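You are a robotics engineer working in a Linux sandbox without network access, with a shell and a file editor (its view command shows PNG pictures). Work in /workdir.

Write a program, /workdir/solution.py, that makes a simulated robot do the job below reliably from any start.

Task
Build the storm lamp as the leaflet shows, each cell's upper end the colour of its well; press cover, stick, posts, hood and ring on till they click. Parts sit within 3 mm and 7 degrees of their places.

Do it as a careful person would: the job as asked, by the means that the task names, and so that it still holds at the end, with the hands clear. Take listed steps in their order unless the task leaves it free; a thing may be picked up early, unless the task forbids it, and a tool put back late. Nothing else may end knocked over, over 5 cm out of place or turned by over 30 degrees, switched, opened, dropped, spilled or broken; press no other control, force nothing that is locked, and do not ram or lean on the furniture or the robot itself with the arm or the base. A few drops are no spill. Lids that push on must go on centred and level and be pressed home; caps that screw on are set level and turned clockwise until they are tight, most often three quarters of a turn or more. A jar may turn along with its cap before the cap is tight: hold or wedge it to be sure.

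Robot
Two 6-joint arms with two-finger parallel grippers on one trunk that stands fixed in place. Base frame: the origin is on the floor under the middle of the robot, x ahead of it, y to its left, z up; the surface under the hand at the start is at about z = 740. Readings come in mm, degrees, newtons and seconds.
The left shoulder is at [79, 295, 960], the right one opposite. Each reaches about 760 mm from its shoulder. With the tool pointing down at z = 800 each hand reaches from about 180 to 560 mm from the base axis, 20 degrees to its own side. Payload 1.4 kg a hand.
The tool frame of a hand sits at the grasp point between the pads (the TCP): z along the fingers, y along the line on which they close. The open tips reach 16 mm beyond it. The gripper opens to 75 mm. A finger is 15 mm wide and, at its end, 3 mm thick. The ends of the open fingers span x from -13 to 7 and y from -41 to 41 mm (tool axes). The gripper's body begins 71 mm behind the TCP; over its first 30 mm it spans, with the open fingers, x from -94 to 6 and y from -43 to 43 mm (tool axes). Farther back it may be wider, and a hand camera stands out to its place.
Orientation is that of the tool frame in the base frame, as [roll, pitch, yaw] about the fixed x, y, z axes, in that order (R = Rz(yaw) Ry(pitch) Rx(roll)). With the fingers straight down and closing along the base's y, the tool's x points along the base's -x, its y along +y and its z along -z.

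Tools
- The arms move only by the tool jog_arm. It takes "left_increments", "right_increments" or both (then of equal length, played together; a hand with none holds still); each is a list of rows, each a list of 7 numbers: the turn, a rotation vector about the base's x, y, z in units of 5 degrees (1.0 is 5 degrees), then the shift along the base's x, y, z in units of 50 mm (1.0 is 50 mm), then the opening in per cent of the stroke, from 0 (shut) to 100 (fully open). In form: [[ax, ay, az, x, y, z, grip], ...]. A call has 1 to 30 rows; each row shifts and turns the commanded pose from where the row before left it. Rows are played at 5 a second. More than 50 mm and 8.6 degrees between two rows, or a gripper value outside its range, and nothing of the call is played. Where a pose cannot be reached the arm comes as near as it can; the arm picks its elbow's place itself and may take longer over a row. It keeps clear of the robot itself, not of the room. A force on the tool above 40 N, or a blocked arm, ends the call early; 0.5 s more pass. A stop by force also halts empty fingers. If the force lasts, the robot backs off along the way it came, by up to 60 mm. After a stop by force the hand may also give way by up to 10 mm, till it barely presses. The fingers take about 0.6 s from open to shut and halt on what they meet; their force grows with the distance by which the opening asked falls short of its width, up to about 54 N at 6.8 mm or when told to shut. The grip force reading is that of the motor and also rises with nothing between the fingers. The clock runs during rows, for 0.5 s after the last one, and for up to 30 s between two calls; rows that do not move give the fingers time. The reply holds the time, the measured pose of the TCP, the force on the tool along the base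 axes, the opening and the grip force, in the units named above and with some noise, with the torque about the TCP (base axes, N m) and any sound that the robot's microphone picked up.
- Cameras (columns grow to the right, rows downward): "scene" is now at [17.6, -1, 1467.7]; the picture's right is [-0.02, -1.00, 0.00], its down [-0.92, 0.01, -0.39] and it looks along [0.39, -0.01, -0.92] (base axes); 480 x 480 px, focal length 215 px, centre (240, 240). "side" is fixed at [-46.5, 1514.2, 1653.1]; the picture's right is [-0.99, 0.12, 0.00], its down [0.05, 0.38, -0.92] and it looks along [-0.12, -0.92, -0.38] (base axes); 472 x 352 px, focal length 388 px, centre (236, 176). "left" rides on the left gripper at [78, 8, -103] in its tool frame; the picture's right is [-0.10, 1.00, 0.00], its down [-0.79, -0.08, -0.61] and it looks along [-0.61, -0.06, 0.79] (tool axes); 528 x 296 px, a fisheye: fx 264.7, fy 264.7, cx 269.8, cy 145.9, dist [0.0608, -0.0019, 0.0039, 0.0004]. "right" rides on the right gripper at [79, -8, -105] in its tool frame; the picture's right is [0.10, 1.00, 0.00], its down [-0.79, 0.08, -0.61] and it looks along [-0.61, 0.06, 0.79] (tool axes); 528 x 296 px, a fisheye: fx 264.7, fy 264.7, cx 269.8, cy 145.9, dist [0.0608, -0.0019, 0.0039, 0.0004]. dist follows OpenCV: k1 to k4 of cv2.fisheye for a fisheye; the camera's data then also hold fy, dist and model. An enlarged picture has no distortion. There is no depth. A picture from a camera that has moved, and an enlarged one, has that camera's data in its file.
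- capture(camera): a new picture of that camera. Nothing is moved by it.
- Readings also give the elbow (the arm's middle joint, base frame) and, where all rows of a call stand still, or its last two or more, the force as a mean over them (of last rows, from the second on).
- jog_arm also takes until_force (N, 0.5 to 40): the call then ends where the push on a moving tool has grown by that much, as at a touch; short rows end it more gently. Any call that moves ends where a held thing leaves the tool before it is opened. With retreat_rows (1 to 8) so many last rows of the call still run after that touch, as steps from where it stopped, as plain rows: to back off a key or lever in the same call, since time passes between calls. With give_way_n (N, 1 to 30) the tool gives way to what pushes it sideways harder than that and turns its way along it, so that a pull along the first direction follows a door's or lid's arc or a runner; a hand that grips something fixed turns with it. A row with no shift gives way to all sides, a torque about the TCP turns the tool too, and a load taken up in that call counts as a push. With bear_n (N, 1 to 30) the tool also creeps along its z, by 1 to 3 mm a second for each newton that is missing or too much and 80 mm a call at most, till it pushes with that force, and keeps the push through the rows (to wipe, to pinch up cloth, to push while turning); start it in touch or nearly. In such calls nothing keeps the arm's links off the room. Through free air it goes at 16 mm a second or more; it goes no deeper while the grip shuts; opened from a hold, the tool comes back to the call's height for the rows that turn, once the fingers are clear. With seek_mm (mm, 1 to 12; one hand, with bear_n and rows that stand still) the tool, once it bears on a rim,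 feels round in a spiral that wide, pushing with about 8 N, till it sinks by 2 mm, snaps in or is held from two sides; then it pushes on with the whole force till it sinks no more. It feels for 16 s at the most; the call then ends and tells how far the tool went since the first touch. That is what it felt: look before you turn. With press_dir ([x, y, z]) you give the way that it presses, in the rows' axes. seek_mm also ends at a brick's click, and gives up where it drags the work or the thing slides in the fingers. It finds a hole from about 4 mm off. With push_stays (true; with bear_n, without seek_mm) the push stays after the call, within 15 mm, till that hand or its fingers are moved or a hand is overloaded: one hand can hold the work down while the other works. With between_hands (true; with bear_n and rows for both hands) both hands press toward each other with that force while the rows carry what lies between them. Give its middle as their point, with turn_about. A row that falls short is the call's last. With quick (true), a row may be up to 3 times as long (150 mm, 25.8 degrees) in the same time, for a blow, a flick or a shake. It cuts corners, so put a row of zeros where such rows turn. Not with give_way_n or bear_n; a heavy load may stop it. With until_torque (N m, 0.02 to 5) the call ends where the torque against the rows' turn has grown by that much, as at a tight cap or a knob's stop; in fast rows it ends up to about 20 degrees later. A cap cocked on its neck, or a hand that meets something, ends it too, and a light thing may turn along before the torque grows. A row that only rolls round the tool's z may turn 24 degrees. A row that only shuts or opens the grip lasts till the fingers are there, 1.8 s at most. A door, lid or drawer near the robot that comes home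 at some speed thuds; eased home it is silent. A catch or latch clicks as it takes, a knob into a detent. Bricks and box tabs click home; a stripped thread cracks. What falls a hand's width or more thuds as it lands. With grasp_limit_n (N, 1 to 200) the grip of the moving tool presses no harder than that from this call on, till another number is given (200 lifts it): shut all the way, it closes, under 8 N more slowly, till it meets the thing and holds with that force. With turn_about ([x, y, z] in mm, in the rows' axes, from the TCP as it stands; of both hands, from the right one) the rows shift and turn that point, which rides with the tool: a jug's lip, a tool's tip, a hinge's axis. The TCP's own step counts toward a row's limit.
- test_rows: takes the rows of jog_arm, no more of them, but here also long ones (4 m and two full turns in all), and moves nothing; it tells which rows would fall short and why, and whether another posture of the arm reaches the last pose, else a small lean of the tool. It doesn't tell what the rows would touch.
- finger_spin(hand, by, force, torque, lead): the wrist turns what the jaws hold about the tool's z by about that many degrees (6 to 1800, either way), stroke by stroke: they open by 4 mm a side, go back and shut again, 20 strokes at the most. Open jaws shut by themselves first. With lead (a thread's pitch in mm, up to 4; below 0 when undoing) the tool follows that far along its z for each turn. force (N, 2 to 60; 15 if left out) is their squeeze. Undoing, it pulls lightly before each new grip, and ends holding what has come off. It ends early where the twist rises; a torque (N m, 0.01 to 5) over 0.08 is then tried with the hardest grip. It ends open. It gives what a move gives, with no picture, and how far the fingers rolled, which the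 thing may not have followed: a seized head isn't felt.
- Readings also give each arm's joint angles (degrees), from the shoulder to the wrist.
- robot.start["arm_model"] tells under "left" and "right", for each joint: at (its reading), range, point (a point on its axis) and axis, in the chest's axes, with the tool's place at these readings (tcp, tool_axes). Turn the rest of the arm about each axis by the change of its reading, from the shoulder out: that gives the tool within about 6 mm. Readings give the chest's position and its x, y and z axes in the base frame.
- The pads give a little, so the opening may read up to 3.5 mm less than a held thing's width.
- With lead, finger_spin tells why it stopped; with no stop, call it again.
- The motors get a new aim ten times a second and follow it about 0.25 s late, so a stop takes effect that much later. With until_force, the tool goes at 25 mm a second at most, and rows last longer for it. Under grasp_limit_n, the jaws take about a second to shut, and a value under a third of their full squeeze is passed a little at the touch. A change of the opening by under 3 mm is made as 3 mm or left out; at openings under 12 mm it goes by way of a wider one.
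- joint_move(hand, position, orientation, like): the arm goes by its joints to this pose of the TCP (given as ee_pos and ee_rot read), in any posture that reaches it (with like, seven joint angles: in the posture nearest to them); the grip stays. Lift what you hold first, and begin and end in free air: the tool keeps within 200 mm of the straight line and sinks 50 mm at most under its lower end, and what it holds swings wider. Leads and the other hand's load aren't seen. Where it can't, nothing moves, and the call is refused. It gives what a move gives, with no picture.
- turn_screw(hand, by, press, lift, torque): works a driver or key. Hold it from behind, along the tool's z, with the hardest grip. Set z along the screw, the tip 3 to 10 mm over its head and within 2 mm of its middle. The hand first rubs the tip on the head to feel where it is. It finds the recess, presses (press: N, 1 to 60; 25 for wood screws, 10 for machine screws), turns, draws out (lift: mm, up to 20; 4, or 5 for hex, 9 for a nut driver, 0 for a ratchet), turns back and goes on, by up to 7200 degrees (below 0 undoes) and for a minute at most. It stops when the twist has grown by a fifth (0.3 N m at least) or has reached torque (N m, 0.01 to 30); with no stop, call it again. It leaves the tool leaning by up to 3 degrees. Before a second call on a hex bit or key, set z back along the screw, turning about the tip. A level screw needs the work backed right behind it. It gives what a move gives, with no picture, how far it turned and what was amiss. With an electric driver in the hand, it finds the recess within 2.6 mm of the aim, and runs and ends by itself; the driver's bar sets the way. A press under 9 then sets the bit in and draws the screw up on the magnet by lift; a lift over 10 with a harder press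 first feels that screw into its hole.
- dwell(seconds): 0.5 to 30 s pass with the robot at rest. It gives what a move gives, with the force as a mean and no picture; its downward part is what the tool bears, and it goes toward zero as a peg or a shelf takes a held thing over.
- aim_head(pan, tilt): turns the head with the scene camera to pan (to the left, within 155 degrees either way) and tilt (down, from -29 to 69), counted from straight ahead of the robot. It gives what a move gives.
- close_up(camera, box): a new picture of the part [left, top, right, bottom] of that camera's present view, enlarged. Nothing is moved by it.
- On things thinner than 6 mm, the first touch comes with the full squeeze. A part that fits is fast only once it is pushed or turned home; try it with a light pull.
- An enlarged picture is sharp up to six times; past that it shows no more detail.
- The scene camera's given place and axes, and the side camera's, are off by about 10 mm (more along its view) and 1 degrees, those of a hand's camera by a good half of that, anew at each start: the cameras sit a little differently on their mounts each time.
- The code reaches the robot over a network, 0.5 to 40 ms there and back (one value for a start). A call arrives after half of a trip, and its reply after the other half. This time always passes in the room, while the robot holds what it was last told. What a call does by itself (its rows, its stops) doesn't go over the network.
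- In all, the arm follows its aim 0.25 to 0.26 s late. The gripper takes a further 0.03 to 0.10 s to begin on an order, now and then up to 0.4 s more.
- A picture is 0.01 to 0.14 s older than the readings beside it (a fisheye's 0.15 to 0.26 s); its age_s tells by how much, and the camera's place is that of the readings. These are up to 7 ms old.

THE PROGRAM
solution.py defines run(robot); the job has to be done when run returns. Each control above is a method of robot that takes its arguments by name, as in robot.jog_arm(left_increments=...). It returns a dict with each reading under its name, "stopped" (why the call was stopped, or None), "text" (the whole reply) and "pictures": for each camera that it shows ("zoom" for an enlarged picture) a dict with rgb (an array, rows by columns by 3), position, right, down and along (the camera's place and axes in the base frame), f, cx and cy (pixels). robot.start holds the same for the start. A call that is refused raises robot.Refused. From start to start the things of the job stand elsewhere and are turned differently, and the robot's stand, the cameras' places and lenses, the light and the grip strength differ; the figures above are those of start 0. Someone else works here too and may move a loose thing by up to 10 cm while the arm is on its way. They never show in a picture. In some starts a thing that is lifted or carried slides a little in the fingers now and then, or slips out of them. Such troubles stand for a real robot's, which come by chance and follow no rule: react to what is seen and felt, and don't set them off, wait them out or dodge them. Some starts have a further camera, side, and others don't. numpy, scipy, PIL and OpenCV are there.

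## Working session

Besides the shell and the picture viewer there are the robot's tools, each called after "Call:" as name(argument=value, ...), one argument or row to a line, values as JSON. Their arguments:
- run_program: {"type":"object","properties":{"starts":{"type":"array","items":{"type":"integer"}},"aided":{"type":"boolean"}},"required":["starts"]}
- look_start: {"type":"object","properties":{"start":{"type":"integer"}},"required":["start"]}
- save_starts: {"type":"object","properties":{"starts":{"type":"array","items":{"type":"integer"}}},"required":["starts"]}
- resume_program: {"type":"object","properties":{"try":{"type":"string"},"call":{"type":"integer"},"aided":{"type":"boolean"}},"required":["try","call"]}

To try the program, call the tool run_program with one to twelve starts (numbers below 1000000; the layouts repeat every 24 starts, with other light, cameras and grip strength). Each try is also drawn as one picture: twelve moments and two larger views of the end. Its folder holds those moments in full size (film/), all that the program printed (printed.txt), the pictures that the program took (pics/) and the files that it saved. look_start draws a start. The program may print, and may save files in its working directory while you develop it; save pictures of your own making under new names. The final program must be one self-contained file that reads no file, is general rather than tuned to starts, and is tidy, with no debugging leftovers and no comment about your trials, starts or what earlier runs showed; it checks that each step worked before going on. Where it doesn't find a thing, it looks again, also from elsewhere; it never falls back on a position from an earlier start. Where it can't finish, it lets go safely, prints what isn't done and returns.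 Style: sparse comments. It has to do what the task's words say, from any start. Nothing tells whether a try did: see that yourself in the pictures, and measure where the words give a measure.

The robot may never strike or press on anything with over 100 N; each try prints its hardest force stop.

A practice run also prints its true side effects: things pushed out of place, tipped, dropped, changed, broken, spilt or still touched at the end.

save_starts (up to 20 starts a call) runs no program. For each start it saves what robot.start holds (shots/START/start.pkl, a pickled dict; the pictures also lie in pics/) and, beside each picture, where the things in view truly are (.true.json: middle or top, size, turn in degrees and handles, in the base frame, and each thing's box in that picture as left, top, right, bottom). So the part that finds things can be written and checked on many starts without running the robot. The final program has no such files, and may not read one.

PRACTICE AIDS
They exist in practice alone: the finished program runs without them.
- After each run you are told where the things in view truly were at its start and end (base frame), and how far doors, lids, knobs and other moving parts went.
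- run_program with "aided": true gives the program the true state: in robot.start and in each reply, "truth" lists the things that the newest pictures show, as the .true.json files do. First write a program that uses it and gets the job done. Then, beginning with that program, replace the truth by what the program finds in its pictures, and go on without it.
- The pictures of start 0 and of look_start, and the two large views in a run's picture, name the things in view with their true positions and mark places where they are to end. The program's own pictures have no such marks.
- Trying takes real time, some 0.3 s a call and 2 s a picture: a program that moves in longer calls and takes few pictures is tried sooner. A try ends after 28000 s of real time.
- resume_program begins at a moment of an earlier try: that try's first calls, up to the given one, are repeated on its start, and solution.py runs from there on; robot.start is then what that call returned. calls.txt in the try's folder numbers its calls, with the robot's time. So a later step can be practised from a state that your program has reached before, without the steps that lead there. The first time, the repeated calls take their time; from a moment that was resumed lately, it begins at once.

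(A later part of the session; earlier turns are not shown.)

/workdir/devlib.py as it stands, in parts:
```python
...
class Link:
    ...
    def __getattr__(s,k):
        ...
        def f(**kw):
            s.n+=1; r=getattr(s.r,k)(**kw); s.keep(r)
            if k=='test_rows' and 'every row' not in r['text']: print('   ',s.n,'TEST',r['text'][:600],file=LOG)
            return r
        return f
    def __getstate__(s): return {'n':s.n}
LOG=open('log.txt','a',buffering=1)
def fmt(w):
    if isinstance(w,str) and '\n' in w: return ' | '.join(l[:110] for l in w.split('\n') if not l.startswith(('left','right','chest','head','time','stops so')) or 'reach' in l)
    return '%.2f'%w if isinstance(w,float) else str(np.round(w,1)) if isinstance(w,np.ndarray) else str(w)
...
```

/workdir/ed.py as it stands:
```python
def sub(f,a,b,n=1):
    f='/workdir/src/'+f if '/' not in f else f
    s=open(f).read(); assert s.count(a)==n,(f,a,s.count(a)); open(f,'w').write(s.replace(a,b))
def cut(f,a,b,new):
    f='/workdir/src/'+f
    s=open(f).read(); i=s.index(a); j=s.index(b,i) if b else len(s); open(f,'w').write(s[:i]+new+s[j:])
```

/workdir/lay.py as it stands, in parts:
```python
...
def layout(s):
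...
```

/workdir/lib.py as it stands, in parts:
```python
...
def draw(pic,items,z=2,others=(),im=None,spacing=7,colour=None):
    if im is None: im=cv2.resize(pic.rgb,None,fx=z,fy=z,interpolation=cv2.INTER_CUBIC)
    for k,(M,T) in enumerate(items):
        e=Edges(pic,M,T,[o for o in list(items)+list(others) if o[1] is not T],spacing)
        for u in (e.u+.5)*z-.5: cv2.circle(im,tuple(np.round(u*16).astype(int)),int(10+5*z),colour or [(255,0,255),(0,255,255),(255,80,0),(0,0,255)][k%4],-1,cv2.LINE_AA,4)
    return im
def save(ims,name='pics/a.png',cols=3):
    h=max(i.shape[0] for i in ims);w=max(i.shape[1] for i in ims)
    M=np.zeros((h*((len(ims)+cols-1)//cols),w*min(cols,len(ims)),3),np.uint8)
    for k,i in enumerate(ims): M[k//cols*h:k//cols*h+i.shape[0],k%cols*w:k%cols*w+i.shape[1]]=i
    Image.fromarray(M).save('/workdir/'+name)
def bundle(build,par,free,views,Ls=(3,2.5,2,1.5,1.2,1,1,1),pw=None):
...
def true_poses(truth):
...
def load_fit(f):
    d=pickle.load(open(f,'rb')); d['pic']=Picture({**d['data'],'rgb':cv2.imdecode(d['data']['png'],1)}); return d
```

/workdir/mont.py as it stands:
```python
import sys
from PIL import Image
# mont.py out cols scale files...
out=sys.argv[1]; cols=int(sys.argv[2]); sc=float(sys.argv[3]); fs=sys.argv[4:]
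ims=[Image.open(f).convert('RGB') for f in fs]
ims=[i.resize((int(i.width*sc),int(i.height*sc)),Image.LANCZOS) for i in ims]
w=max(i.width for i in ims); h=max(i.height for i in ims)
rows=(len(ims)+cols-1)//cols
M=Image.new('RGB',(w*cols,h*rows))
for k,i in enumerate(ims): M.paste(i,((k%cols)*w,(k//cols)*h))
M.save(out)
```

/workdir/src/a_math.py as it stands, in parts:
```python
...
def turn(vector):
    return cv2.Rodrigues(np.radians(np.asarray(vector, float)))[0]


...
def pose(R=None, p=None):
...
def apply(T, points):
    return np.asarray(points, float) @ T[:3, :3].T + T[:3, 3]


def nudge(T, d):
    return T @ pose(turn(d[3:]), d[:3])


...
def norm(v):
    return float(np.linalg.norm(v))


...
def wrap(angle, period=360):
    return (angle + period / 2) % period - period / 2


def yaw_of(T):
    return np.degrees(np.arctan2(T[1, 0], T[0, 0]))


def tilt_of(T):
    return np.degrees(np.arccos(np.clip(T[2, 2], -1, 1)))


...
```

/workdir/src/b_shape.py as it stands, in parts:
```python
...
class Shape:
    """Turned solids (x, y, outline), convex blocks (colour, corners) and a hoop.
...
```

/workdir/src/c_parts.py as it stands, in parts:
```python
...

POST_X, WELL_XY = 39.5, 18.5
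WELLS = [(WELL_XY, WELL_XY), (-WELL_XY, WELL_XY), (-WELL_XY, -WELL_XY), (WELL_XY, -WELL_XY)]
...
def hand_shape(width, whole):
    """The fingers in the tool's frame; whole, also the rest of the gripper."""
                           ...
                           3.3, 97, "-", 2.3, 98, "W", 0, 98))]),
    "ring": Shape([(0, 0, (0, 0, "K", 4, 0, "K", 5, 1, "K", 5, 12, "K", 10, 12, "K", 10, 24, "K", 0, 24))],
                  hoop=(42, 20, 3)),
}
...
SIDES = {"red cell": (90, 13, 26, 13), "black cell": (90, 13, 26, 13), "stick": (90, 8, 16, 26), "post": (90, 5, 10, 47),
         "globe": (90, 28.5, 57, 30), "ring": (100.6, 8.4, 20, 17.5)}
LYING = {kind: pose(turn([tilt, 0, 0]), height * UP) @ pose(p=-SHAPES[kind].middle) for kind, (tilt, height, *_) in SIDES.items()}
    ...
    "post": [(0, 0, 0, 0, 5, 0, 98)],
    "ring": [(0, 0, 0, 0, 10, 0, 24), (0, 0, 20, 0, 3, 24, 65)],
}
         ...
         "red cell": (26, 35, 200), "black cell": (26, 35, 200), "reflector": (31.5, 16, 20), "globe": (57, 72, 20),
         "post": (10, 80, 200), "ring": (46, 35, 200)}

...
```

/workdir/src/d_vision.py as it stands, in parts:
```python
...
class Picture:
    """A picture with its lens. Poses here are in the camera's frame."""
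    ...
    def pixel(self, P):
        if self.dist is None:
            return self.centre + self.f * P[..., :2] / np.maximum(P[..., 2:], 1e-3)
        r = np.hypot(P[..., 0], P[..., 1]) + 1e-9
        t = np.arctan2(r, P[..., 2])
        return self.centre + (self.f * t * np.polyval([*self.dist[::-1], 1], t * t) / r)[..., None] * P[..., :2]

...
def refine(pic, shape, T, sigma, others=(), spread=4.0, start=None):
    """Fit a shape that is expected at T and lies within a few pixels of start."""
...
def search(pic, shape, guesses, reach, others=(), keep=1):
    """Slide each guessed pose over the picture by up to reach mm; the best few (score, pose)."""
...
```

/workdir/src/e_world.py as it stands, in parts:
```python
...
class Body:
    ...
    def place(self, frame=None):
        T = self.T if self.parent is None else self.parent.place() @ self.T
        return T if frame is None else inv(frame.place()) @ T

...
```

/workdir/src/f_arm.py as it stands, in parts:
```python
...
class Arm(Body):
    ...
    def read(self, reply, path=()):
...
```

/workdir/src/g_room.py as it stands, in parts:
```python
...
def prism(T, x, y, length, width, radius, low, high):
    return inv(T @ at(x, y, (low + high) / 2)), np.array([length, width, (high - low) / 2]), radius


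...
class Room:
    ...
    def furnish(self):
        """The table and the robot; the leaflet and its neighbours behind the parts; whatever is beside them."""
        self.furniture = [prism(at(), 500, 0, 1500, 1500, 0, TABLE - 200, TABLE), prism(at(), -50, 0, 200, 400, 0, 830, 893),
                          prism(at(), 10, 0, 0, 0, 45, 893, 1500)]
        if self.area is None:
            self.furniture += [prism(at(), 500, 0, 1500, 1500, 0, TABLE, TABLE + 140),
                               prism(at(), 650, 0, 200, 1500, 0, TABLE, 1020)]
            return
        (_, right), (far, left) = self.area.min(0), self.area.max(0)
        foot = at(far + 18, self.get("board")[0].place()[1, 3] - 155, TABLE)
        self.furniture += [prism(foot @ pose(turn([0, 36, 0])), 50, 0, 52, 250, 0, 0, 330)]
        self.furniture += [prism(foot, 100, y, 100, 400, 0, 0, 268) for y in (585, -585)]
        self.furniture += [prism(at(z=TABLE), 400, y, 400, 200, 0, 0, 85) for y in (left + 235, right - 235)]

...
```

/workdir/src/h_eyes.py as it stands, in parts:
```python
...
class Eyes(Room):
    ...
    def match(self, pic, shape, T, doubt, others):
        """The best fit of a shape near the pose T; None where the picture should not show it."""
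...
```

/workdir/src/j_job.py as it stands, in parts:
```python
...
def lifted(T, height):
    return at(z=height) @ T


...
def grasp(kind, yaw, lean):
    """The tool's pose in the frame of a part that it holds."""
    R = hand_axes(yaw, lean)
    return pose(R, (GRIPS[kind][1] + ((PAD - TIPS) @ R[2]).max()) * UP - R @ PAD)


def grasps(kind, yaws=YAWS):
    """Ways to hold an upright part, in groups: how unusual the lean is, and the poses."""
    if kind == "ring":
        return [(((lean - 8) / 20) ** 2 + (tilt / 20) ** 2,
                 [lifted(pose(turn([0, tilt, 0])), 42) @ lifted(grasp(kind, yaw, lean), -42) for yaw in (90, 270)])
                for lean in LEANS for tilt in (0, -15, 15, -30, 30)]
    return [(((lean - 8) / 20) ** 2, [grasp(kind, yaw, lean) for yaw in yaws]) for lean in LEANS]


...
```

```bash
cd /workdir && cat > lg.py <<'E'
import sys,re
d,a,b=sys.argv[1],int(sys.argv[2]),int(sys.argv[3]); fits=len(sys.argv)>4
for l in open('/workdir/runs/%s/log.txt'%d):
    m=re.match(r'(\s*)(\d+) ',l)
    if m and a<=int(m.group(2))<=b and (fits and re.search(sys.argv[4],l) or not m.group(1)): print(re.sub(r'\s+',' ',l).strip().replace('np.float64','')[:150])
E
python lg.py 027_start5 806 837 .; echo; python lg.py 027_start11 965 997 .
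```

```text
806 width 18.90
808 l ring score 0.33 n 268 sur 2 [ 0.4 -1.8 -0.6 -0. 0.5 0.5]
808 plan pass 4.19 right 30.00
808 meetings 90 [2.6 2.6 2.7] [-38. 34. -21. -38. -58. 86. 39. -46. 46. -71. -1. 27.] [ 336.6 -125.7 1047.8]
813 l ring score 0.38 n 268 sur 0 [ 0.1 -0.5 -0.3 0.1 -0.1 0.2]
816 l ring score 0.47 n 244 sur 0 [ 0.2 -0.1 -0.2 0.3 -0.1 -0.1]
817 r ring score 0.11 n 240 sur -1 [-0.3 5.5 2.1 0.6 0.6 -0.4]
817 r hand score 0.21 n 123 sur 2 [-1.1 0.4 0.6 -0.6 0.8 -0.4]
822 l ring score 0.47 n 245 sur 0 [ 0.1 -0. -0.1 0.2 -0.1 -0.1]
822 l hand score 0.26 n 142 sur 10 [ 4.3 -0.3 1.8 -0.6 -0.4 -0.3]
823 r ring score 0.12 n 251 sur -1 [-1.4 7.5 -0.4 1.3 -1.3 3. ]
823 r hand score 0.36 n 96 sur 4 [ 0.4 1.1 -1.2 -0.3 1. -0.4]
828 l ring score 0.47 n 245 sur 0 [ 0.1 -0. -0.1 0.2 -0.1 -0. ]
828 l hand score 0.36 n 219 sur 1 [ 1.1 0.2 -0. 0.1 0.4 -0.1]
829 r ring score 0.09 n 275 sur -1 [-0.8 0.6 0.8 -0.5 -0.4 0. ]
829 r hand score 0.55 n 75 sur 1 [-0.6 0.2 1.1 -0. 0.7 -0. ]
831 width 43.00
834 r ring score 0.12 n 291 sur -1 [ 0.3 6.2 1.2 4.9 1.3 -2.7]
835 r ring score 0.14 n 230 sur -1 [-1. 10.6 -1.3 1.1 2.3 -4.9]
835 TROUBLE the ring sits badly in the fingers

966 l ring score 0.15 n 199 sur -1 [ 1. 2.7 3.3 -1. -1.6 1.2]
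967 l ring score 0.23 n 125 sur 3 [-0.6 -1.5 7.2 -9.4 2.3 1. ]
967 plan pass 0.64 right 10.00
967 meetings 374 [1.1 1.2 1.2] [-49. -26. 27. -57. -26. -51. 63. -40. 45. -83. 4. 42.] [ 243.7 20.9 1078.8]
970 l ring score 0.22 n 192 sur -1 [ 0. 0. -0.3 0. -0.3 1.2]
971 l ring score 0.23 n 130 sur 1 [ 0. -0.2 0.1 0.6 -0.4 3.8]
974 l ring score 0.24 n 151 sur 1 [ 0.1 0.2 -0.3 -0.4 -0.1 0.4]
975 r ring score 0.18 n 242 sur -1 [ 0.5 0.2 0.4 -1. -0.1 1.1]
975 r hand score 0.40 n 133 sur 3 [-1.8 0.8 1.8 -0.8 -0.3 0.4]
980 l ring score 0.26 n 152 sur 0 [ 0.1 0.2 -0.3 -0.2 -0.3 0.1]
981 r ring score 0.16 n 250 sur -1 [ 0.6 -3.1 -2.8 -4.4 1.3 4.1]
981 r hand score 0.34 n 146 sur 2 [-1.5 -0.5 2. -0.4 0.6 0. ]
984 l ring score 0.27 n 152 sur 3 [ 0. -0.1 0.1 -0.7 -0. 0.7]
984 l hand score 0.45 n 106 sur 9 [ 2.7 0.1 1.1 -0.1 -0.2 -0.9]
985 r ring score 0.15 n 255 sur -1 [-0. 0.2 -0.6 -0.5 0.1 1.7]
985 r hand score 0.41 n 123 sur 0 [-0.6 0. 0.9 -0.1 -0.2 0.3]
987 width 6.70
989 TROUBLE the ring was not handed over
992 l ring score 0.06 n 196 sur -1 [-0.1 1. -0.4 2. 0.2 -0.2]
993 l ring score 0.11 n 131 sur -1 [-2.1 -5.8 8.1 1.6 1.4 -1.2]
993 put back: the ring sits badly in the fingers
995 put back: no clear way for the left arm
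```

```bash
cd /workdir && ls runs/027_start5/ov | awk -F. '$1>=800' | tr '\n' ' '; echo; ls runs/027_start11/ov | awk -F. '$1>=955' | tr '\n' ' '; python mont.py pics/a.png 4 0.62 $(ls runs/027_start5/ov/08{0[5-9],[1-3]?}.jpg)
```

```text
0802.jpg 0808.jpg 0813.jpg 0816.jpg 0817.jpg 0822.jpg 0823.jpg 0828.jpg 0829.jpg 0834.jpg 0835.jpg 
0955.jpg 0960.jpg 0966.jpg 0967.jpg 0970.jpg 0971.jpg 0974.jpg 0975.jpg 0980.jpg 0981.jpg 0984.jpg 0985.jpg 0992.jpg 0993.jpg 
```

View /workdir/pics/a.png

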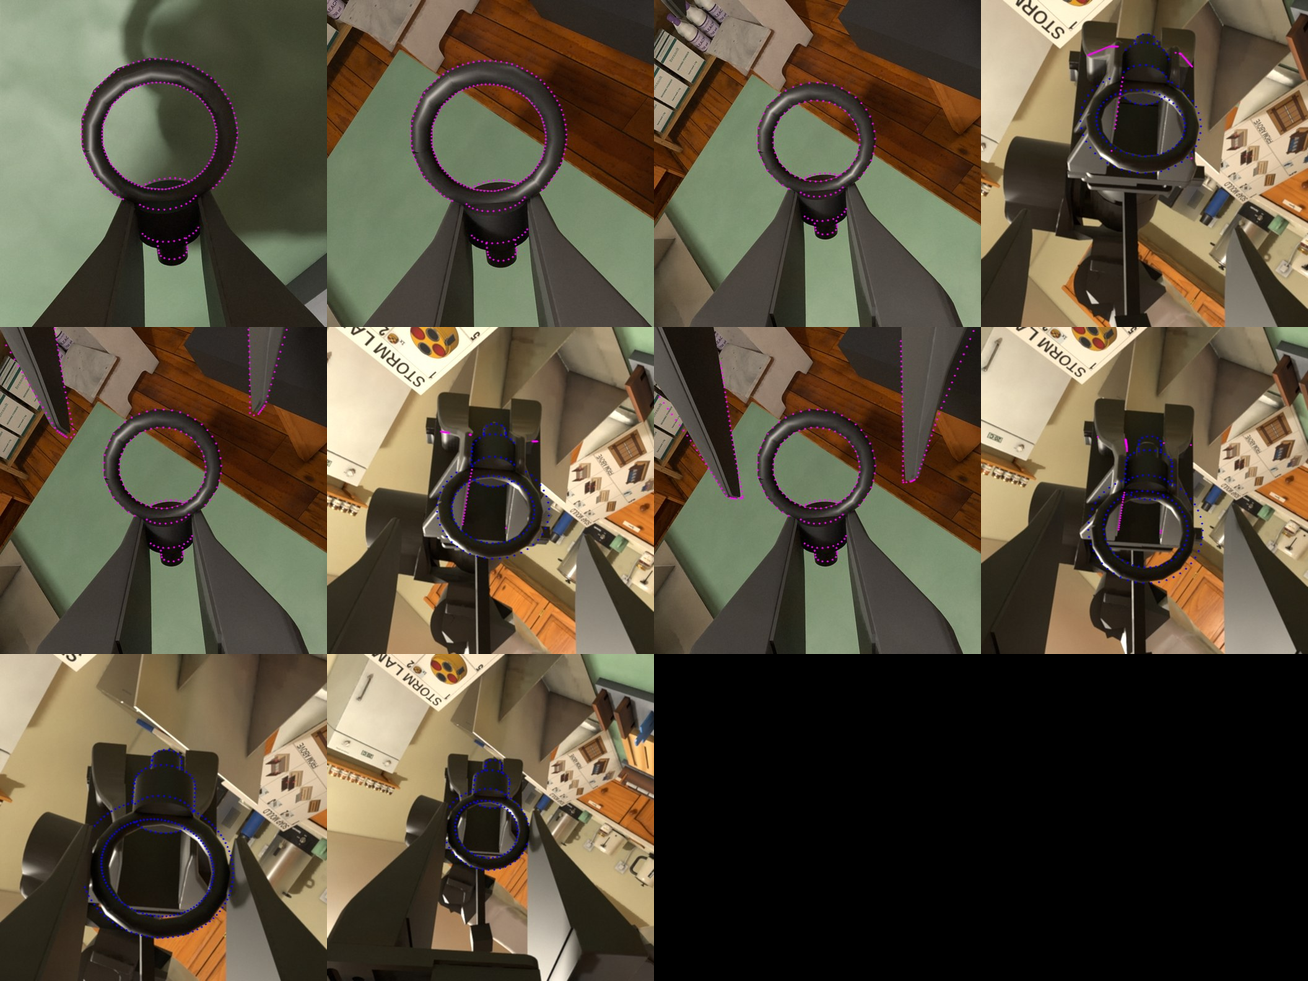

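```bash
cd /workdir && python lg.py 027_start11 945 965 .; python lg.py 027_start11 64 88 ring; python lg.py 027_start11 53 64; ls runs/027_start11/ov | awk -F. '$1>=50 && $1<=88' | tr '\n' ' '; cd runs/027_start11/ov; python ../../../mont.py /workdir/pics/a.png 4 0.62 0955.jpg 0960.jpg 0966.jpg 0967.jpg 0974.jpg 0984.jpg 0992.jpg $(ls | awk -F. '$1>=68 && $1<=88' | tail -5)
```

```text
945 l cover score 0.36 n 355 sur 1 [ 1. 0.2 -0.9 -0. -0.1 -0. ]
945 l globe score 0.44 n 47 sur 1 [-0.1 0.5 0.1 -0. 0.2 -0. ]
945 l post score 0.43 n 99 sur 0 [-0.3 0.1 0.1 -0.1 -0.3 -0. ]
945 l hood score 0.44 n 439 sur 1 [ 0.5 0.4 -0.7 -0.3 -0.2 -0. ]
945 off [-0.2 0.4 -0.2 -0. -0.1 -0.1] [1.6 1.8 0.9]
945 left at [-0.2 0.4 -0.2 -0. -0.1 -0.1] True
945 ===== s11 t=268
945 plan ring 1.75 left 21.48
951 l ring score 0.17 n 313 sur 3 [-0.4 -0.1 1.2 0.1 1.7 0.1]
955 l ring score 0.22 n 302 sur 19 [-0.8 -1.1 2. 0. 0.5 2.2]
960 l ring score 0.20 n 289 sur 9 [ 1. -0. 0.1 -0.2 0.5 1.3]
964 width 18.50
64 inspect ring [(0.28)]
64 ===== surveyed t=80
64 relay ring inf 1.32 [ 253.7 -111.2 754.1]
70 r ring score 0.26 n 300 sur 33 [ 2.8 -6.5 15.4 -0.3 -2.9 0.2]
73 r ring score 0.26 n 295 sur 8 [ 2. -2. -0.1 -0.8 0.1 0.1]
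75 r ring score 0.28 n 291 sur 14 [-0.1 -2.2 0.5 -0.2 0.2 1.5]
79 width 17.20
80 TROUBLE the ring is not where it should be
82 view 131 1.21
85 find ring ((464.9433125256942), (-8.497839218608702)) 0.38
85 view 143 1.11
88 inspect ring [(0.34)]
88 ===== s0 t=87
88 plan black cell 0.02 right 10.00
53 survey [('base', (0.49)), ('black cell', (0.4)), ('cover', (0.39)), ('globe', (0.62)), ('black cell', (0.34)), ('ring', (0.34)), ('red cell', (0.47
53 view 46 1.49
56 inspect base [(0.52)]
56 marks base {0: (0.25), 90: (0.05), 180: (0.04), 270: (0.0)}
56 wells [9.4 0.3 9.5 0.2]
56 view 48 1.33
59 inspect cover [(0.45)]
59 marks cover {0: (0.74), 180: 0.0}
61 view 42 1.71
64 inspect ring [(0.28)]
64 ===== surveyed t=80
64 relay ring inf 1.32 [ 253.7 -111.2 754.1]
0070.jpg 0073.jpg 0075.jpg 
```

View /workdir/pics/a.png

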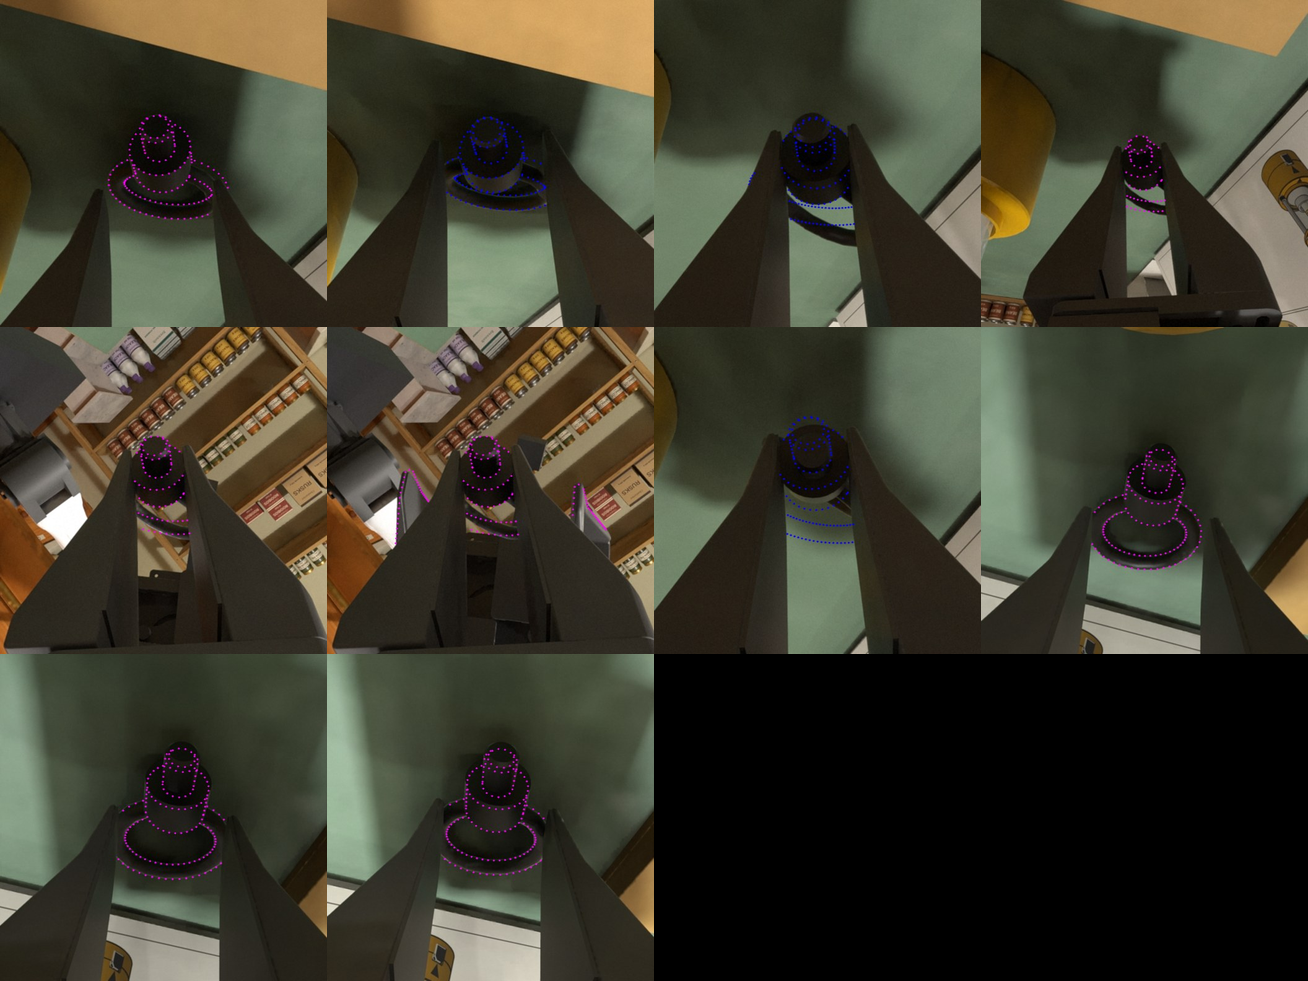

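```bash
cd /workdir && cat > e1.py <<'E'
from devlib import *
from lay import layout
for st,ck in ((11,'027_start11/ck_surveyed_64.pkl'),(5,'027_start5/ck_surveyed_62.pkl'),(1,'027_start1/ck_surveyed_69.pkl'),(11,'027_start11/ck_s11_945.pkl'),(1,'027_start1/ck_s11_712.pkl')):
    j=pickle.load(open('runs/'+ck,'rb')); print(ck,j.area.min(0).round(),j.area.max(0).round())
    out=[]
    for p in j.parts:
        if p.parent is not None or p.kind=='board': continue
        m=apply(p.place(),p.shape.middle)
        t=min([t for n,T,t in true_poses(layout(st)) if n==p.kind],key=lambda t:norm(m-t['centre']))
        out.append('%s %s'%(p.kind[:4],(m-t['centre']).round().astype(int))+(' yaw %.0f tilt %.0f'%(wrap(yaw_of(p.place())-t['yaw']),tilt_of(p.place())) if p.kind=='ring' else ''))
    print('   ',' '.join(out))
ims=[]
for n in (70,75,955):
    d=load_fit('runs/027_start11/fits/%04d.pkl'%n); pic=d['pic']
    pic.rgb=(255*(pic.rgb/255.)**.5).astype(np.uint8)
    (T0,T1,s),=[v for k,v in d['fits'].items() if k[0]=='ring']
    ims.append(draw(pic,[(SHAPES['ring'],T0),],2,(),None,9)[200:900,250:800])
save(ims)
E
python e1.py
```

```text
027_start11/ck_surveyed_64.pkl [ 213. -383.] [489. 270.]
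    base [-10   2   0] blac [ 2  4 -5] cove [-12   1   0] glob [-9  2  1] blac [17  1  0] ring [-15  -2   0] yaw 4 tilt 101 red  [-11   1   0] hood [-8  2  0] refl [-5  2  0] red  [-12   2   0] post [-12   2   0] post [-12   2   0] stic [-12   3   0]
027_start5/ck_surveyed_62.pkl [ 330. -406.] [606. 309.]
    red  [-1  0  0] blac [ 2  6 -5] blac [14  5 -5] base [ 1 -6  0] cove [-2 -2  0] glob [-4 -2  1] hood [-3 -1  0] ring [4 1 0] yaw 2 tilt 102 red  [2 0 0] refl [-2 -2  0] post [0 0 0] post [1 0 0] stic [ 1 -1  0]
027_start1/ck_surveyed_69.pkl [ 170. -393.] [440. 353.]
    hood [-3  2  0] red  [-2  2  0] base [-7  1  0] ring [ 1 -3  0] yaw -1 tilt 101 blac [2 1 0] blac [8 1 0] red  [-2  0  0] cove [-1 -1  0] refl [-6  1  0] glob [-7  2  1] post [-6  3  0] post [-6  3  0] stic [-6  3  0]
027_start11/ck_s11_945.pkl [ 213. -383.] [489. 270.]
    cove [ 77 137  27] ring [-31  -2   0] yaw -86 tilt 101
027_start1/ck_s11_712.pkl [ 170. -393.] [440. 353.]
    ring [-2 -1  1] yaw -1 tilt 101 cove [ 47 168  26]
```

View /workdir/pics/a.png

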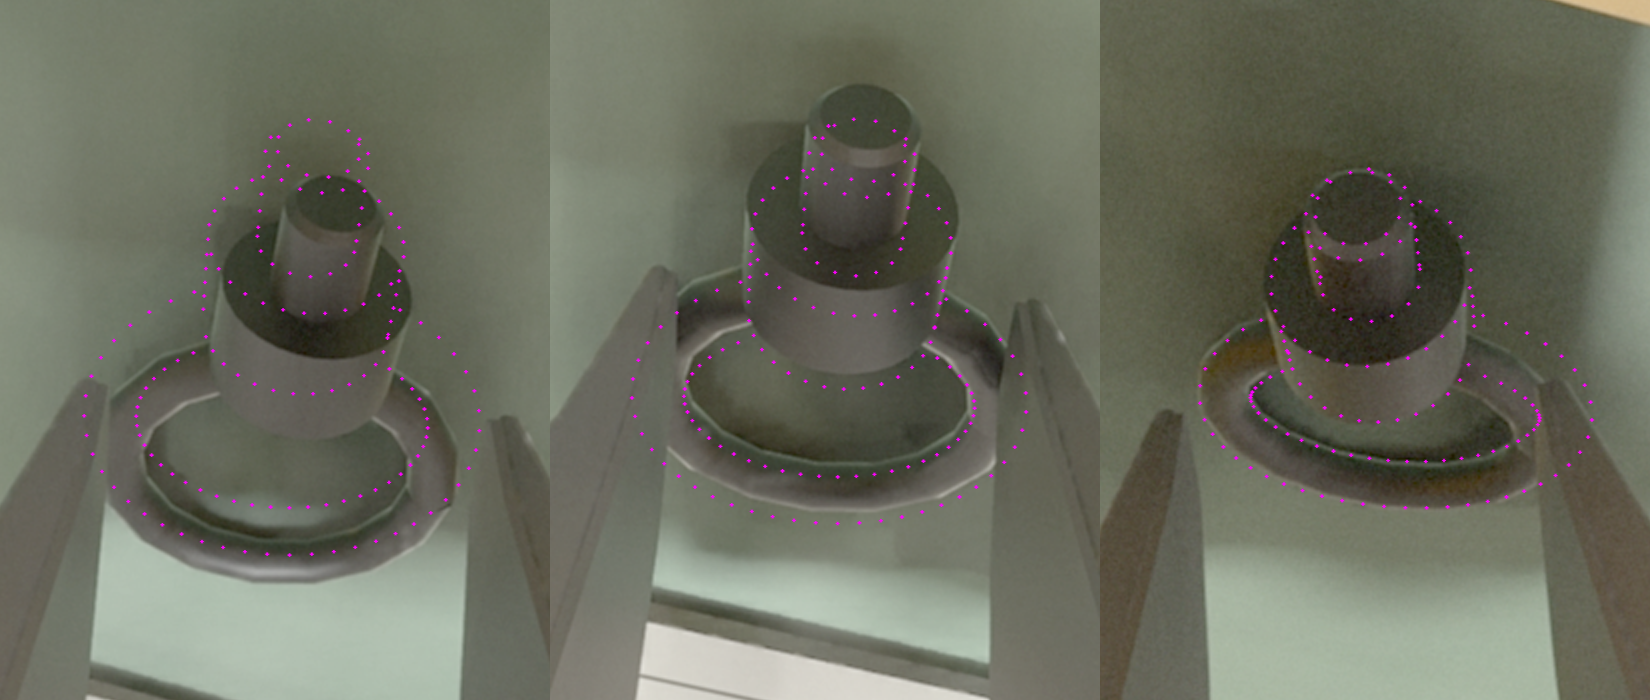

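```bash
cd /workdir && cat > g9.py <<'E'
from devlib import *
from lay import layout
print({(tuple(t['size']),t['tilt'],t['centre'][2]) for s in range(24) for t in layout(s) if 'ring' in t['name']})
def build(p): return Shape([(0,0,(0,0,"K",4,0,"K",5,1,"K",5,p['a'],"K",p['r'],p['a'],"K",p['r'],p['b'],"K",0,p['b']))],hoop=(p['h'],p['R'],p['w']))
views=[]
for d,n in [(5,798),(5,802),(5,808),(5,813),(5,816),(11,70),(11,73),(11,75),(11,951),(11,955)]:
    f='runs/027_start%d/fits/%04d.pkl'%(d,n)
    if not os.path.exists(f): continue
    d=load_fit(f); pic=d['pic']; c=[v for k,v in d['fits'].items() if k[0]=='ring']
    if not c: continue
    pic=Picture({**d['data'],'rgb':(255*(pic.rgb/255.)**.75).astype(np.uint8)})
    views.append([pic,c[0][1],[(hand_shape(w,True),T) for w,T in d['hands']]])
best=None
for h0,R0 in ((42,20),(44,19),(42,19),(45,20)):
    par=dict(a=12,b=24,r=10,h=h0,R=R0,w=3); vs=[]
    for pic,T,o in views:
        M=build(par); s=max((refine(pic,M,T,[3,5,8,4,4,4],o,4,nudge(T,[0,dy,dz,0,0,0])) for dy,dz in ((0,0),(2,-4),(2,-8),(-2,4),(0,-10),(3,-12))),key=lambda s:s.score); vs.append([pic,s.T,o])
    par,Ts,sc=bundle(build,par,list(par),vs); print({k:round(v,2) for k,v in par.items()},round(sc,3))
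    if best is None or sc>best[0]: best=sc,par,Ts
_,par,Ts=best; ims=[]
for (pic,_,o),T in zip(views,Ts):
    M=build(par); u=(pic.pixel(apply(T,M.middle))*1.5).astype(int); im=draw(pic,[(M,T)],1.5,o,None,9); x,y=np.clip(u-200,0,392); ims.append(im[y:y+400,x:x+400]); print(round(refine(pic,M,T,[1]*6,o,2).score,2),end=' ')
save(ims,cols=5)
E
OMP_NUM_THREADS=1 python g9.py | sed 's/np.float64//g'
```

```text
{((46.0, 20.0, 65.0), 101, 748.0)}
{'a': (11.58), 'b': (24.19), 'r': (10.08), 'h': (42.45), 'R': (18.84), 'w': (2.87)} 0.398
{'a': (11.64), 'b': (24.24), 'r': (10.13), 'h': (42.49), 'R': (18.82), 'w': (2.88)} 0.392
{'a': (11.57), 'b': (24.15), 'r': (10.07), 'h': (42.36), 'R': (18.78), 'w': (2.87)} 0.395
{'a': (11.68), 'b': (24.35), 'r': (10.15), 'h': (42.68), 'R': (18.89), 'w': (2.89)} 0.393
0.39 0.43 0.5 0.55 0.33 0.32 0.33 0.31 0.3 
```

View /workdir/pics/a.png

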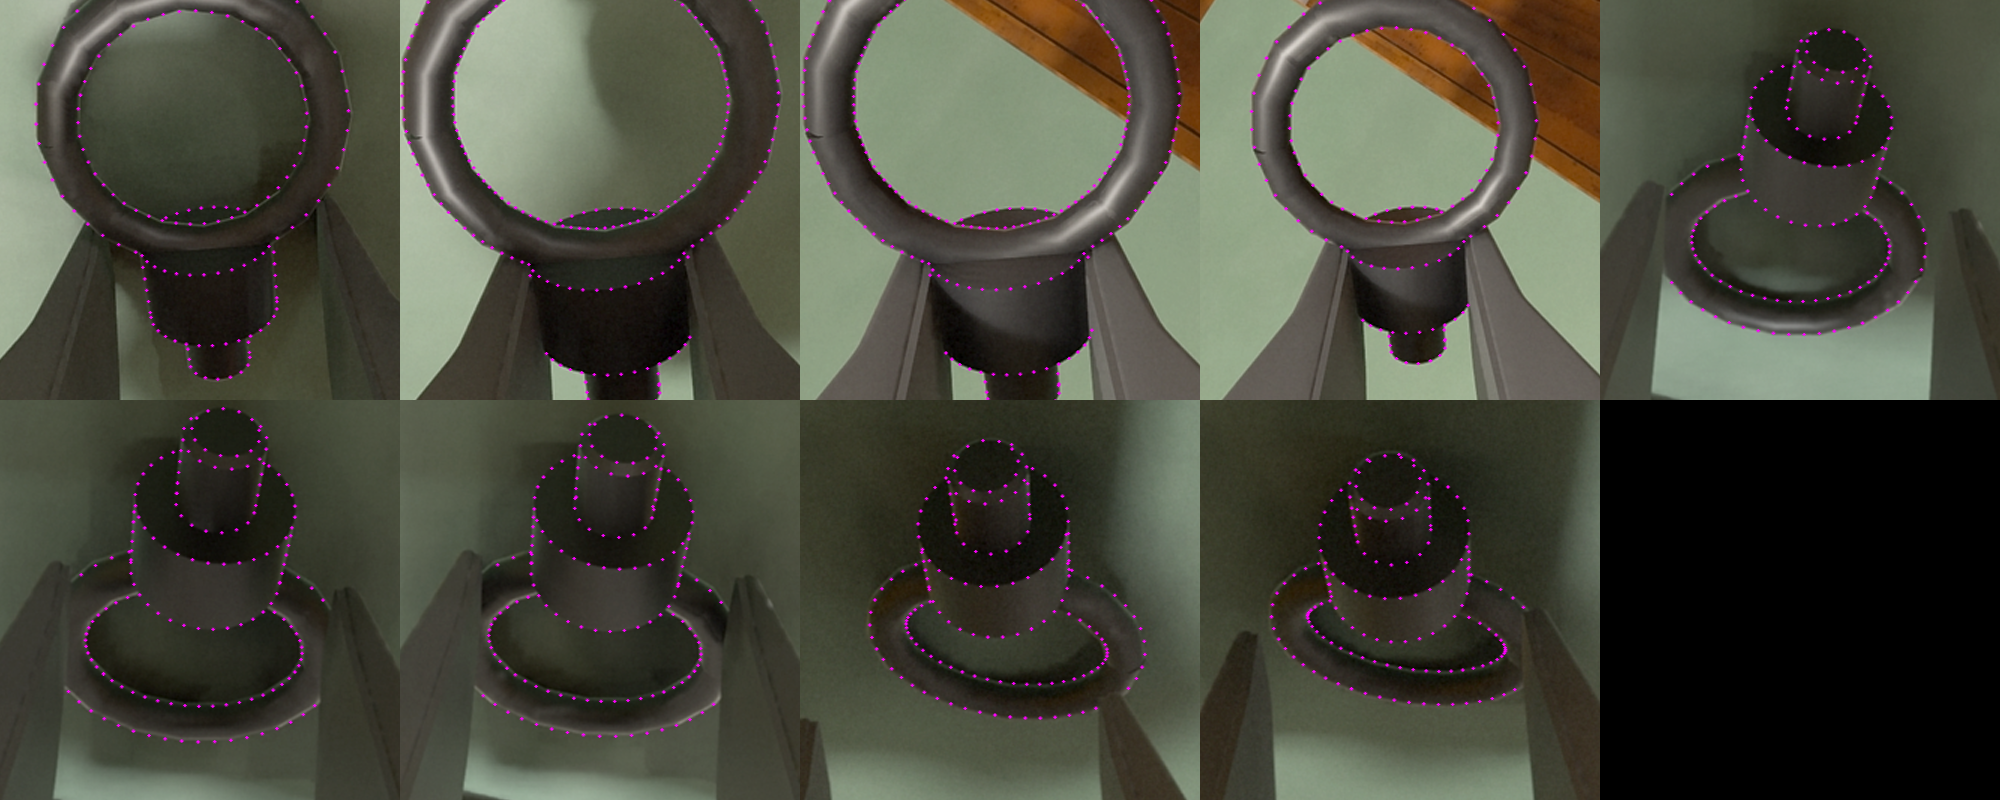

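```bash
cd /workdir && python - <<'E'
from ed import *
sub('c_parts.py','''(0, 0, "K", 4, 0, "K", 5, 1, "K", 5, 12, "K", 10, 12, "K", 10, 24, "K", 0, 24))],
                  hoop=(42, 20, 3)),''','''(0, 0, "K", 4, 0, "K", 5, 1, "K", 5, 11.8, "K", 10, 11.8, "K", 10, 24.1, "K", 0, 24.1))],
                  hoop=(HOOP, 18.85, 2.9)),''')
sub('c_parts.py','POST_X, WELL_XY = 39.5, 18.5','POST_X, WELL_XY, HOOP = 39.5, 18.5, 42.5')
sub('c_parts.py','"ring": (100.6, 8.4, 20, 17.5)','"ring": (100.6, 8.6, 20, 17.5)')
sub('c_parts.py','"ring": (46, 35, 200)','"ring": (44, 35, 200)')
sub('c_parts.py','(0, 0, 20, 0, 3, 24, 65)','(0, 0, 19, 0, 3, 24, 64.5)')
sub('j_job.py','lifted(pose(turn([0, tilt, 0])), 42) @ lifted(grasp(kind, yaw, lean), -42)','lifted(pose(turn([0, tilt, 0])), HOOP) @ lifted(grasp(kind, yaw, lean), -HOOP)')
E
cat > e2.py <<'E'
from devlib import *
ims=[]
for st,cam,box_,x0,y0 in ((7,'scene',(200,60,480,400),624,-48),(9,'scene',(0,100,480,260),574,2),(20,'scene',(0,130,480,290),624,-48)):
    d=pickle.load(open('shots/%d/start.pkl'%st,'rb'))['pictures'][cam]; pic=Picture(d); z=3.4
    im=cv2.resize(pic.rgb,None,fx=z,fy=z,interpolation=cv2.INTER_CUBIC); C=inv(pic.read)
    def line(a,b,c): 
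        u=((pic.pixel(apply(C,[a,b]))+.5)*z).astype(int); cv2.line(im,tuple(u[0]),tuple(u[1]),c,1)
    f=x0-96.5
    for dx,c in ((0,(255,0,0)),(40,(0,0,255)),(80,(255,0,255))): line([f+dx,y0+660,740],[f+dx,y0-660,740],c)
    line([f,y0+660,1005],[f,y0-660,1005],(255,255,0))
    ims.append(im[int(box_[1]*z):int(box_[3]*z),int(box_[0]*z):int(box_[2]*z)])
save(ims[1:],cols=1)
E
python e2.py
```

```text
(no output)
```

View /workdir/pics/a.png

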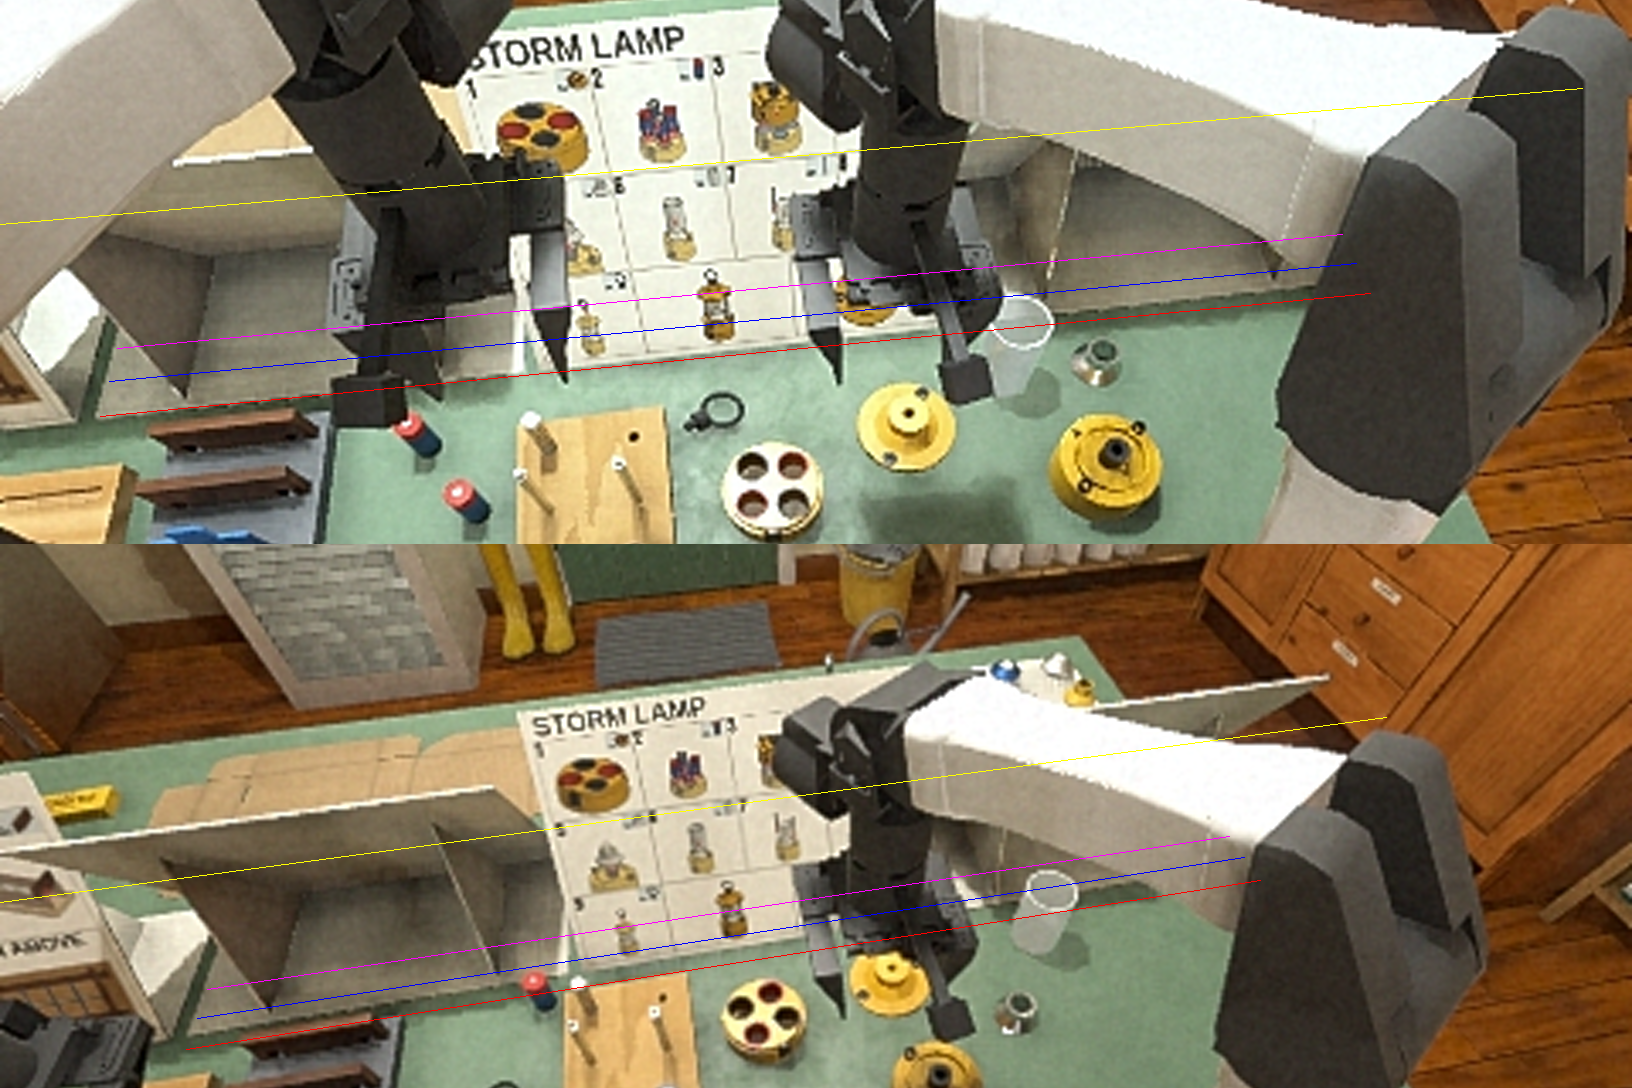

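```bash
cd /workdir && cat > e2.py <<'E'
from devlib import *
pic=Picture(pickle.load(open('shots/20/start.pkl','rb'))['pictures']['scene'])
def hit(u,z):
    u=np.array([u[0],u[1]-544+442])/3.4-.5; r=pic.read[:3,:3]@pic.ray(u); e=pic.read[:3,3]; return (e+r*(z-e[2])/r[2]).round()
for n,u,z in (('own top L',(517,712),1005),('own foot L',(572,972),742),('nb top R',(492,789),1005),('nb base',(190,1033),742),('rib foot',(270,1008),742),('rib foot2',(497,972),742),('rib top',(163,860),950),('rib top',(163,860),920),('rib top2',(434,824),950),('rib top2',(434,824),920)): print(n,hit(u,z))
E
python e2.py; python lg.py 027_start1 640 646 .; sed -n '641,645p' runs/027_start1/calls.txt | cut -c1-260
```

```text
own top L [ 703.  174. 1005.]
own foot L [550. 186. 742.]
nb top R [ 590.  191. 1005.]
nb base [547. 613. 742.]
rib foot [565. 532. 742.]
rib foot2 [567. 275. 742.]
rib top [611. 522. 950.]
rib top [643. 552. 920.]
rib top2 [612. 269. 950.]
rib top2 [644. 285. 920.]
640 l cover score 0.39 n 462 sur 0 [ 0.5 -0.3 0.3 0. 0. -0. ]
640 l globe score 0.65 n 261 sur 3 [ 0.3 0. 0.6 -0. 0. -0. ]
640 l post score 0.30 n 49 sur 0 [ 0. -0. -0.2 -0. -0. 0. ]
640 l stick score 0.51 n 65 sur 0 [-0.4 -0.1 0.5 0.1 -0.2 0. ]
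640 l post score 0.42 n 164 sur 0 [ 0.5 -0.1 -0.4 -0.2 0.1 -0. ]
641 r cover score 0.41 n 328 sur 3 [-1.4 0.8 -0.4 0.3 0.1 0. ]
641 r globe score 0.55 n 202 sur 8 [ 0.9 -1.3 0.7 -0.2 -0.1 -0.1]
641 r post score 0.43 n 107 sur 2 [-0.4 0.2 0. -0.1 -0. 0. ]
641 r stick score 0.59 n 22 sur 1 [-0.2 -0.1 0.1 0.1 -0.1 0. ]
641 r post score 0.41 n 67 sur 0 [-0.1 -0.2 -0.2 -0.1 0. 0. ]
641 off [-0.1 0. -0.1 -0. -0.1 -0.4] [0.2 0. 0.5]
641 left at [-0.1 0. -0.1 -0. -0.1 -0.4] True
641 ===== s10 t=192
641 plan hood 3.61 right 0.08
643 TROUBLE the right arm was stopped
644 plan hood 5.03 right 0.08
641 1012.6 s close_up
642 1013.5 s test_rows
643 1016.9 s jog_arm
644 1020.9 s jog_arm
645 1021.2 s test_rows
```

```bash
cd /workdir && python - <<'E'
from ed import *
sub('g_room.py','''turn([0, 36, 0])), 50, 0, 52, 250, 0, 0, 330)]
        self.furniture += [prism(foot, 100, y, 100, 400, 0, 0, 268) for y in (585, -585)]''','''turn([0, 30, 0])), 50, 0, 50, 250, 0, 0, 315)]
        self.furniture += [prism(foot @ pose(turn([0, 6, 0])), 112, y, 100, 400, 0, 0, 274) for y in (585, -585)]''')
s=open('devlib.py').read()
s=s.replace("            return r\n        return f","            if k=='jog_arm' and (r['stopped'] or 'out of reach' in r['text']): print(s.n,'STOP',fmt(r['text'])[:500],file=LOG)\n            return r\n        return f")
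open('devlib.py','w').write(s)
E
python lg.py 027_start5 182 204 cell; echo; python lg.py 027_start5 274 304 'red cell'; echo;  python lg.py 027_start11 134 147 cell; cd runs; python ../mont.py /workdir/pics/a.png 4 0.62 $(ls 027_start5/ov/*|awk -F'[/.]' '$3>=186 && $3<=195 || $3>=280 && $3<=296') $(ls 027_start11/ov/*|awk -F'[/.]' '$3>=136 && $3<=140')
```

```text
182 l black cell score 0.52 n 141 sur 1 [ 0.5 -1.4 -0.7 -0. -0.1 -0. ]
182 l black cell score 0.46 n 131 sur 1 [ 0.9 -0.9 -0.4 0.5 0.3 -0. ]
182 off [ 0.5 0.1 -0.2 -0.1 0.1 -0.2] [-1.1 0.4 0.7]
182 left at [ 0.5 0.1 -0.2 -0.1 0.1 -0.2] False
182 ===== s2 t=102
182 plan red cell 2.62 left 40.03
187 l red cell score 0.51 n 335 sur 6 [-1.9 2.5 -2. 0.5 1.3 0.1]
191 l red cell score 0.48 n 359 sur 3 [-0. -0.5 -0. -0. 0.7 -0. ]
193 l red cell score 0.43 n 382 sur 2 [-1. 0.5 0.3 0.1 0.4 0.1]
194 width 24.10
195 TROUBLE the red cell is not where it should be
198 view 139 1.40
201 find red cell ((513.3021377481546), (300.33560209782456)) 0.57
201 view 106 1.21
204 inspect red cell [(0.52)]
204 plan red cell 3.40 left 40.06

274 r red cell score 0.38 n 107 sur 9 [-0.6 0.6 -0.3 0.6 -1.7 0. ]
274 off [-0.9 -0.3 -0.8 -1.3 1.4 0.3] [ 0.6 -0.5 -0.8]
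274 left at [-0.9 -0.3 -0.8 -1.3 1.4 0.3] False
274 ===== s3 t=116
274 plan red cell 0.53 right 9.97
280 r red cell score 0.40 n 357 sur 9 [ 3.5 -1.7 -3.4 -0.4 0.2 -0.1]
283 r red cell score 0.40 n 360 sur 10 [-0.9 3.5 -1.8 -0.1 0.2 0. ]
286 r red cell score 0.35 n 365 sur 8 [ 1.5 -1.5 -2.4 -0.3 0.5 -0.1]
290 width 24.50
292 r red cell score 0.39 n 385 sur 1 [ 0.5 0.7 -0.7 0.3 0.6 -0.4]
294 TROUBLE the red cell is not where it should be
296 view 141 1.22
299 find red cell ((468.9005994590924), (-46.6716899237177)) 0.44
301 view 135 1.33
304 inspect red cell [(0.44)]
304 plan red cell 5.38 right 25.41

134 l black cell score 0.39 n 170 sur 2 [ 1.2 -1. -0.9 0.6 0.3 -0. ]
134 off [-0.3 0.7 -0.3 0.1 0.5 -0. ] [-1.2 -0.7 -1.1]
134 left at [-0.3 0.7 -0.3 0.1 0.5 -0. ] False
134 ===== s1 t=95
134 plan black cell 0.17 left 10.00
139 l red cell score 0.49 n 85 sur 1 [ 1.9 1.8 -2.7 -0.4 0.1 -0.3]
140 l black cell score 0.05 n 297 sur -1 [-34.6 10. -1.1 5.9 6.9 -0. ]
140 TROUBLE the black cell is not where it should be
141 view 95 1.23
144 find black cell ((331.8532633870739), (73.69748284648219)) 0.33
144 view 107 1.09
147 inspect black cell [(0.34)]
147 plan black cell 0.22 left 9.82
```

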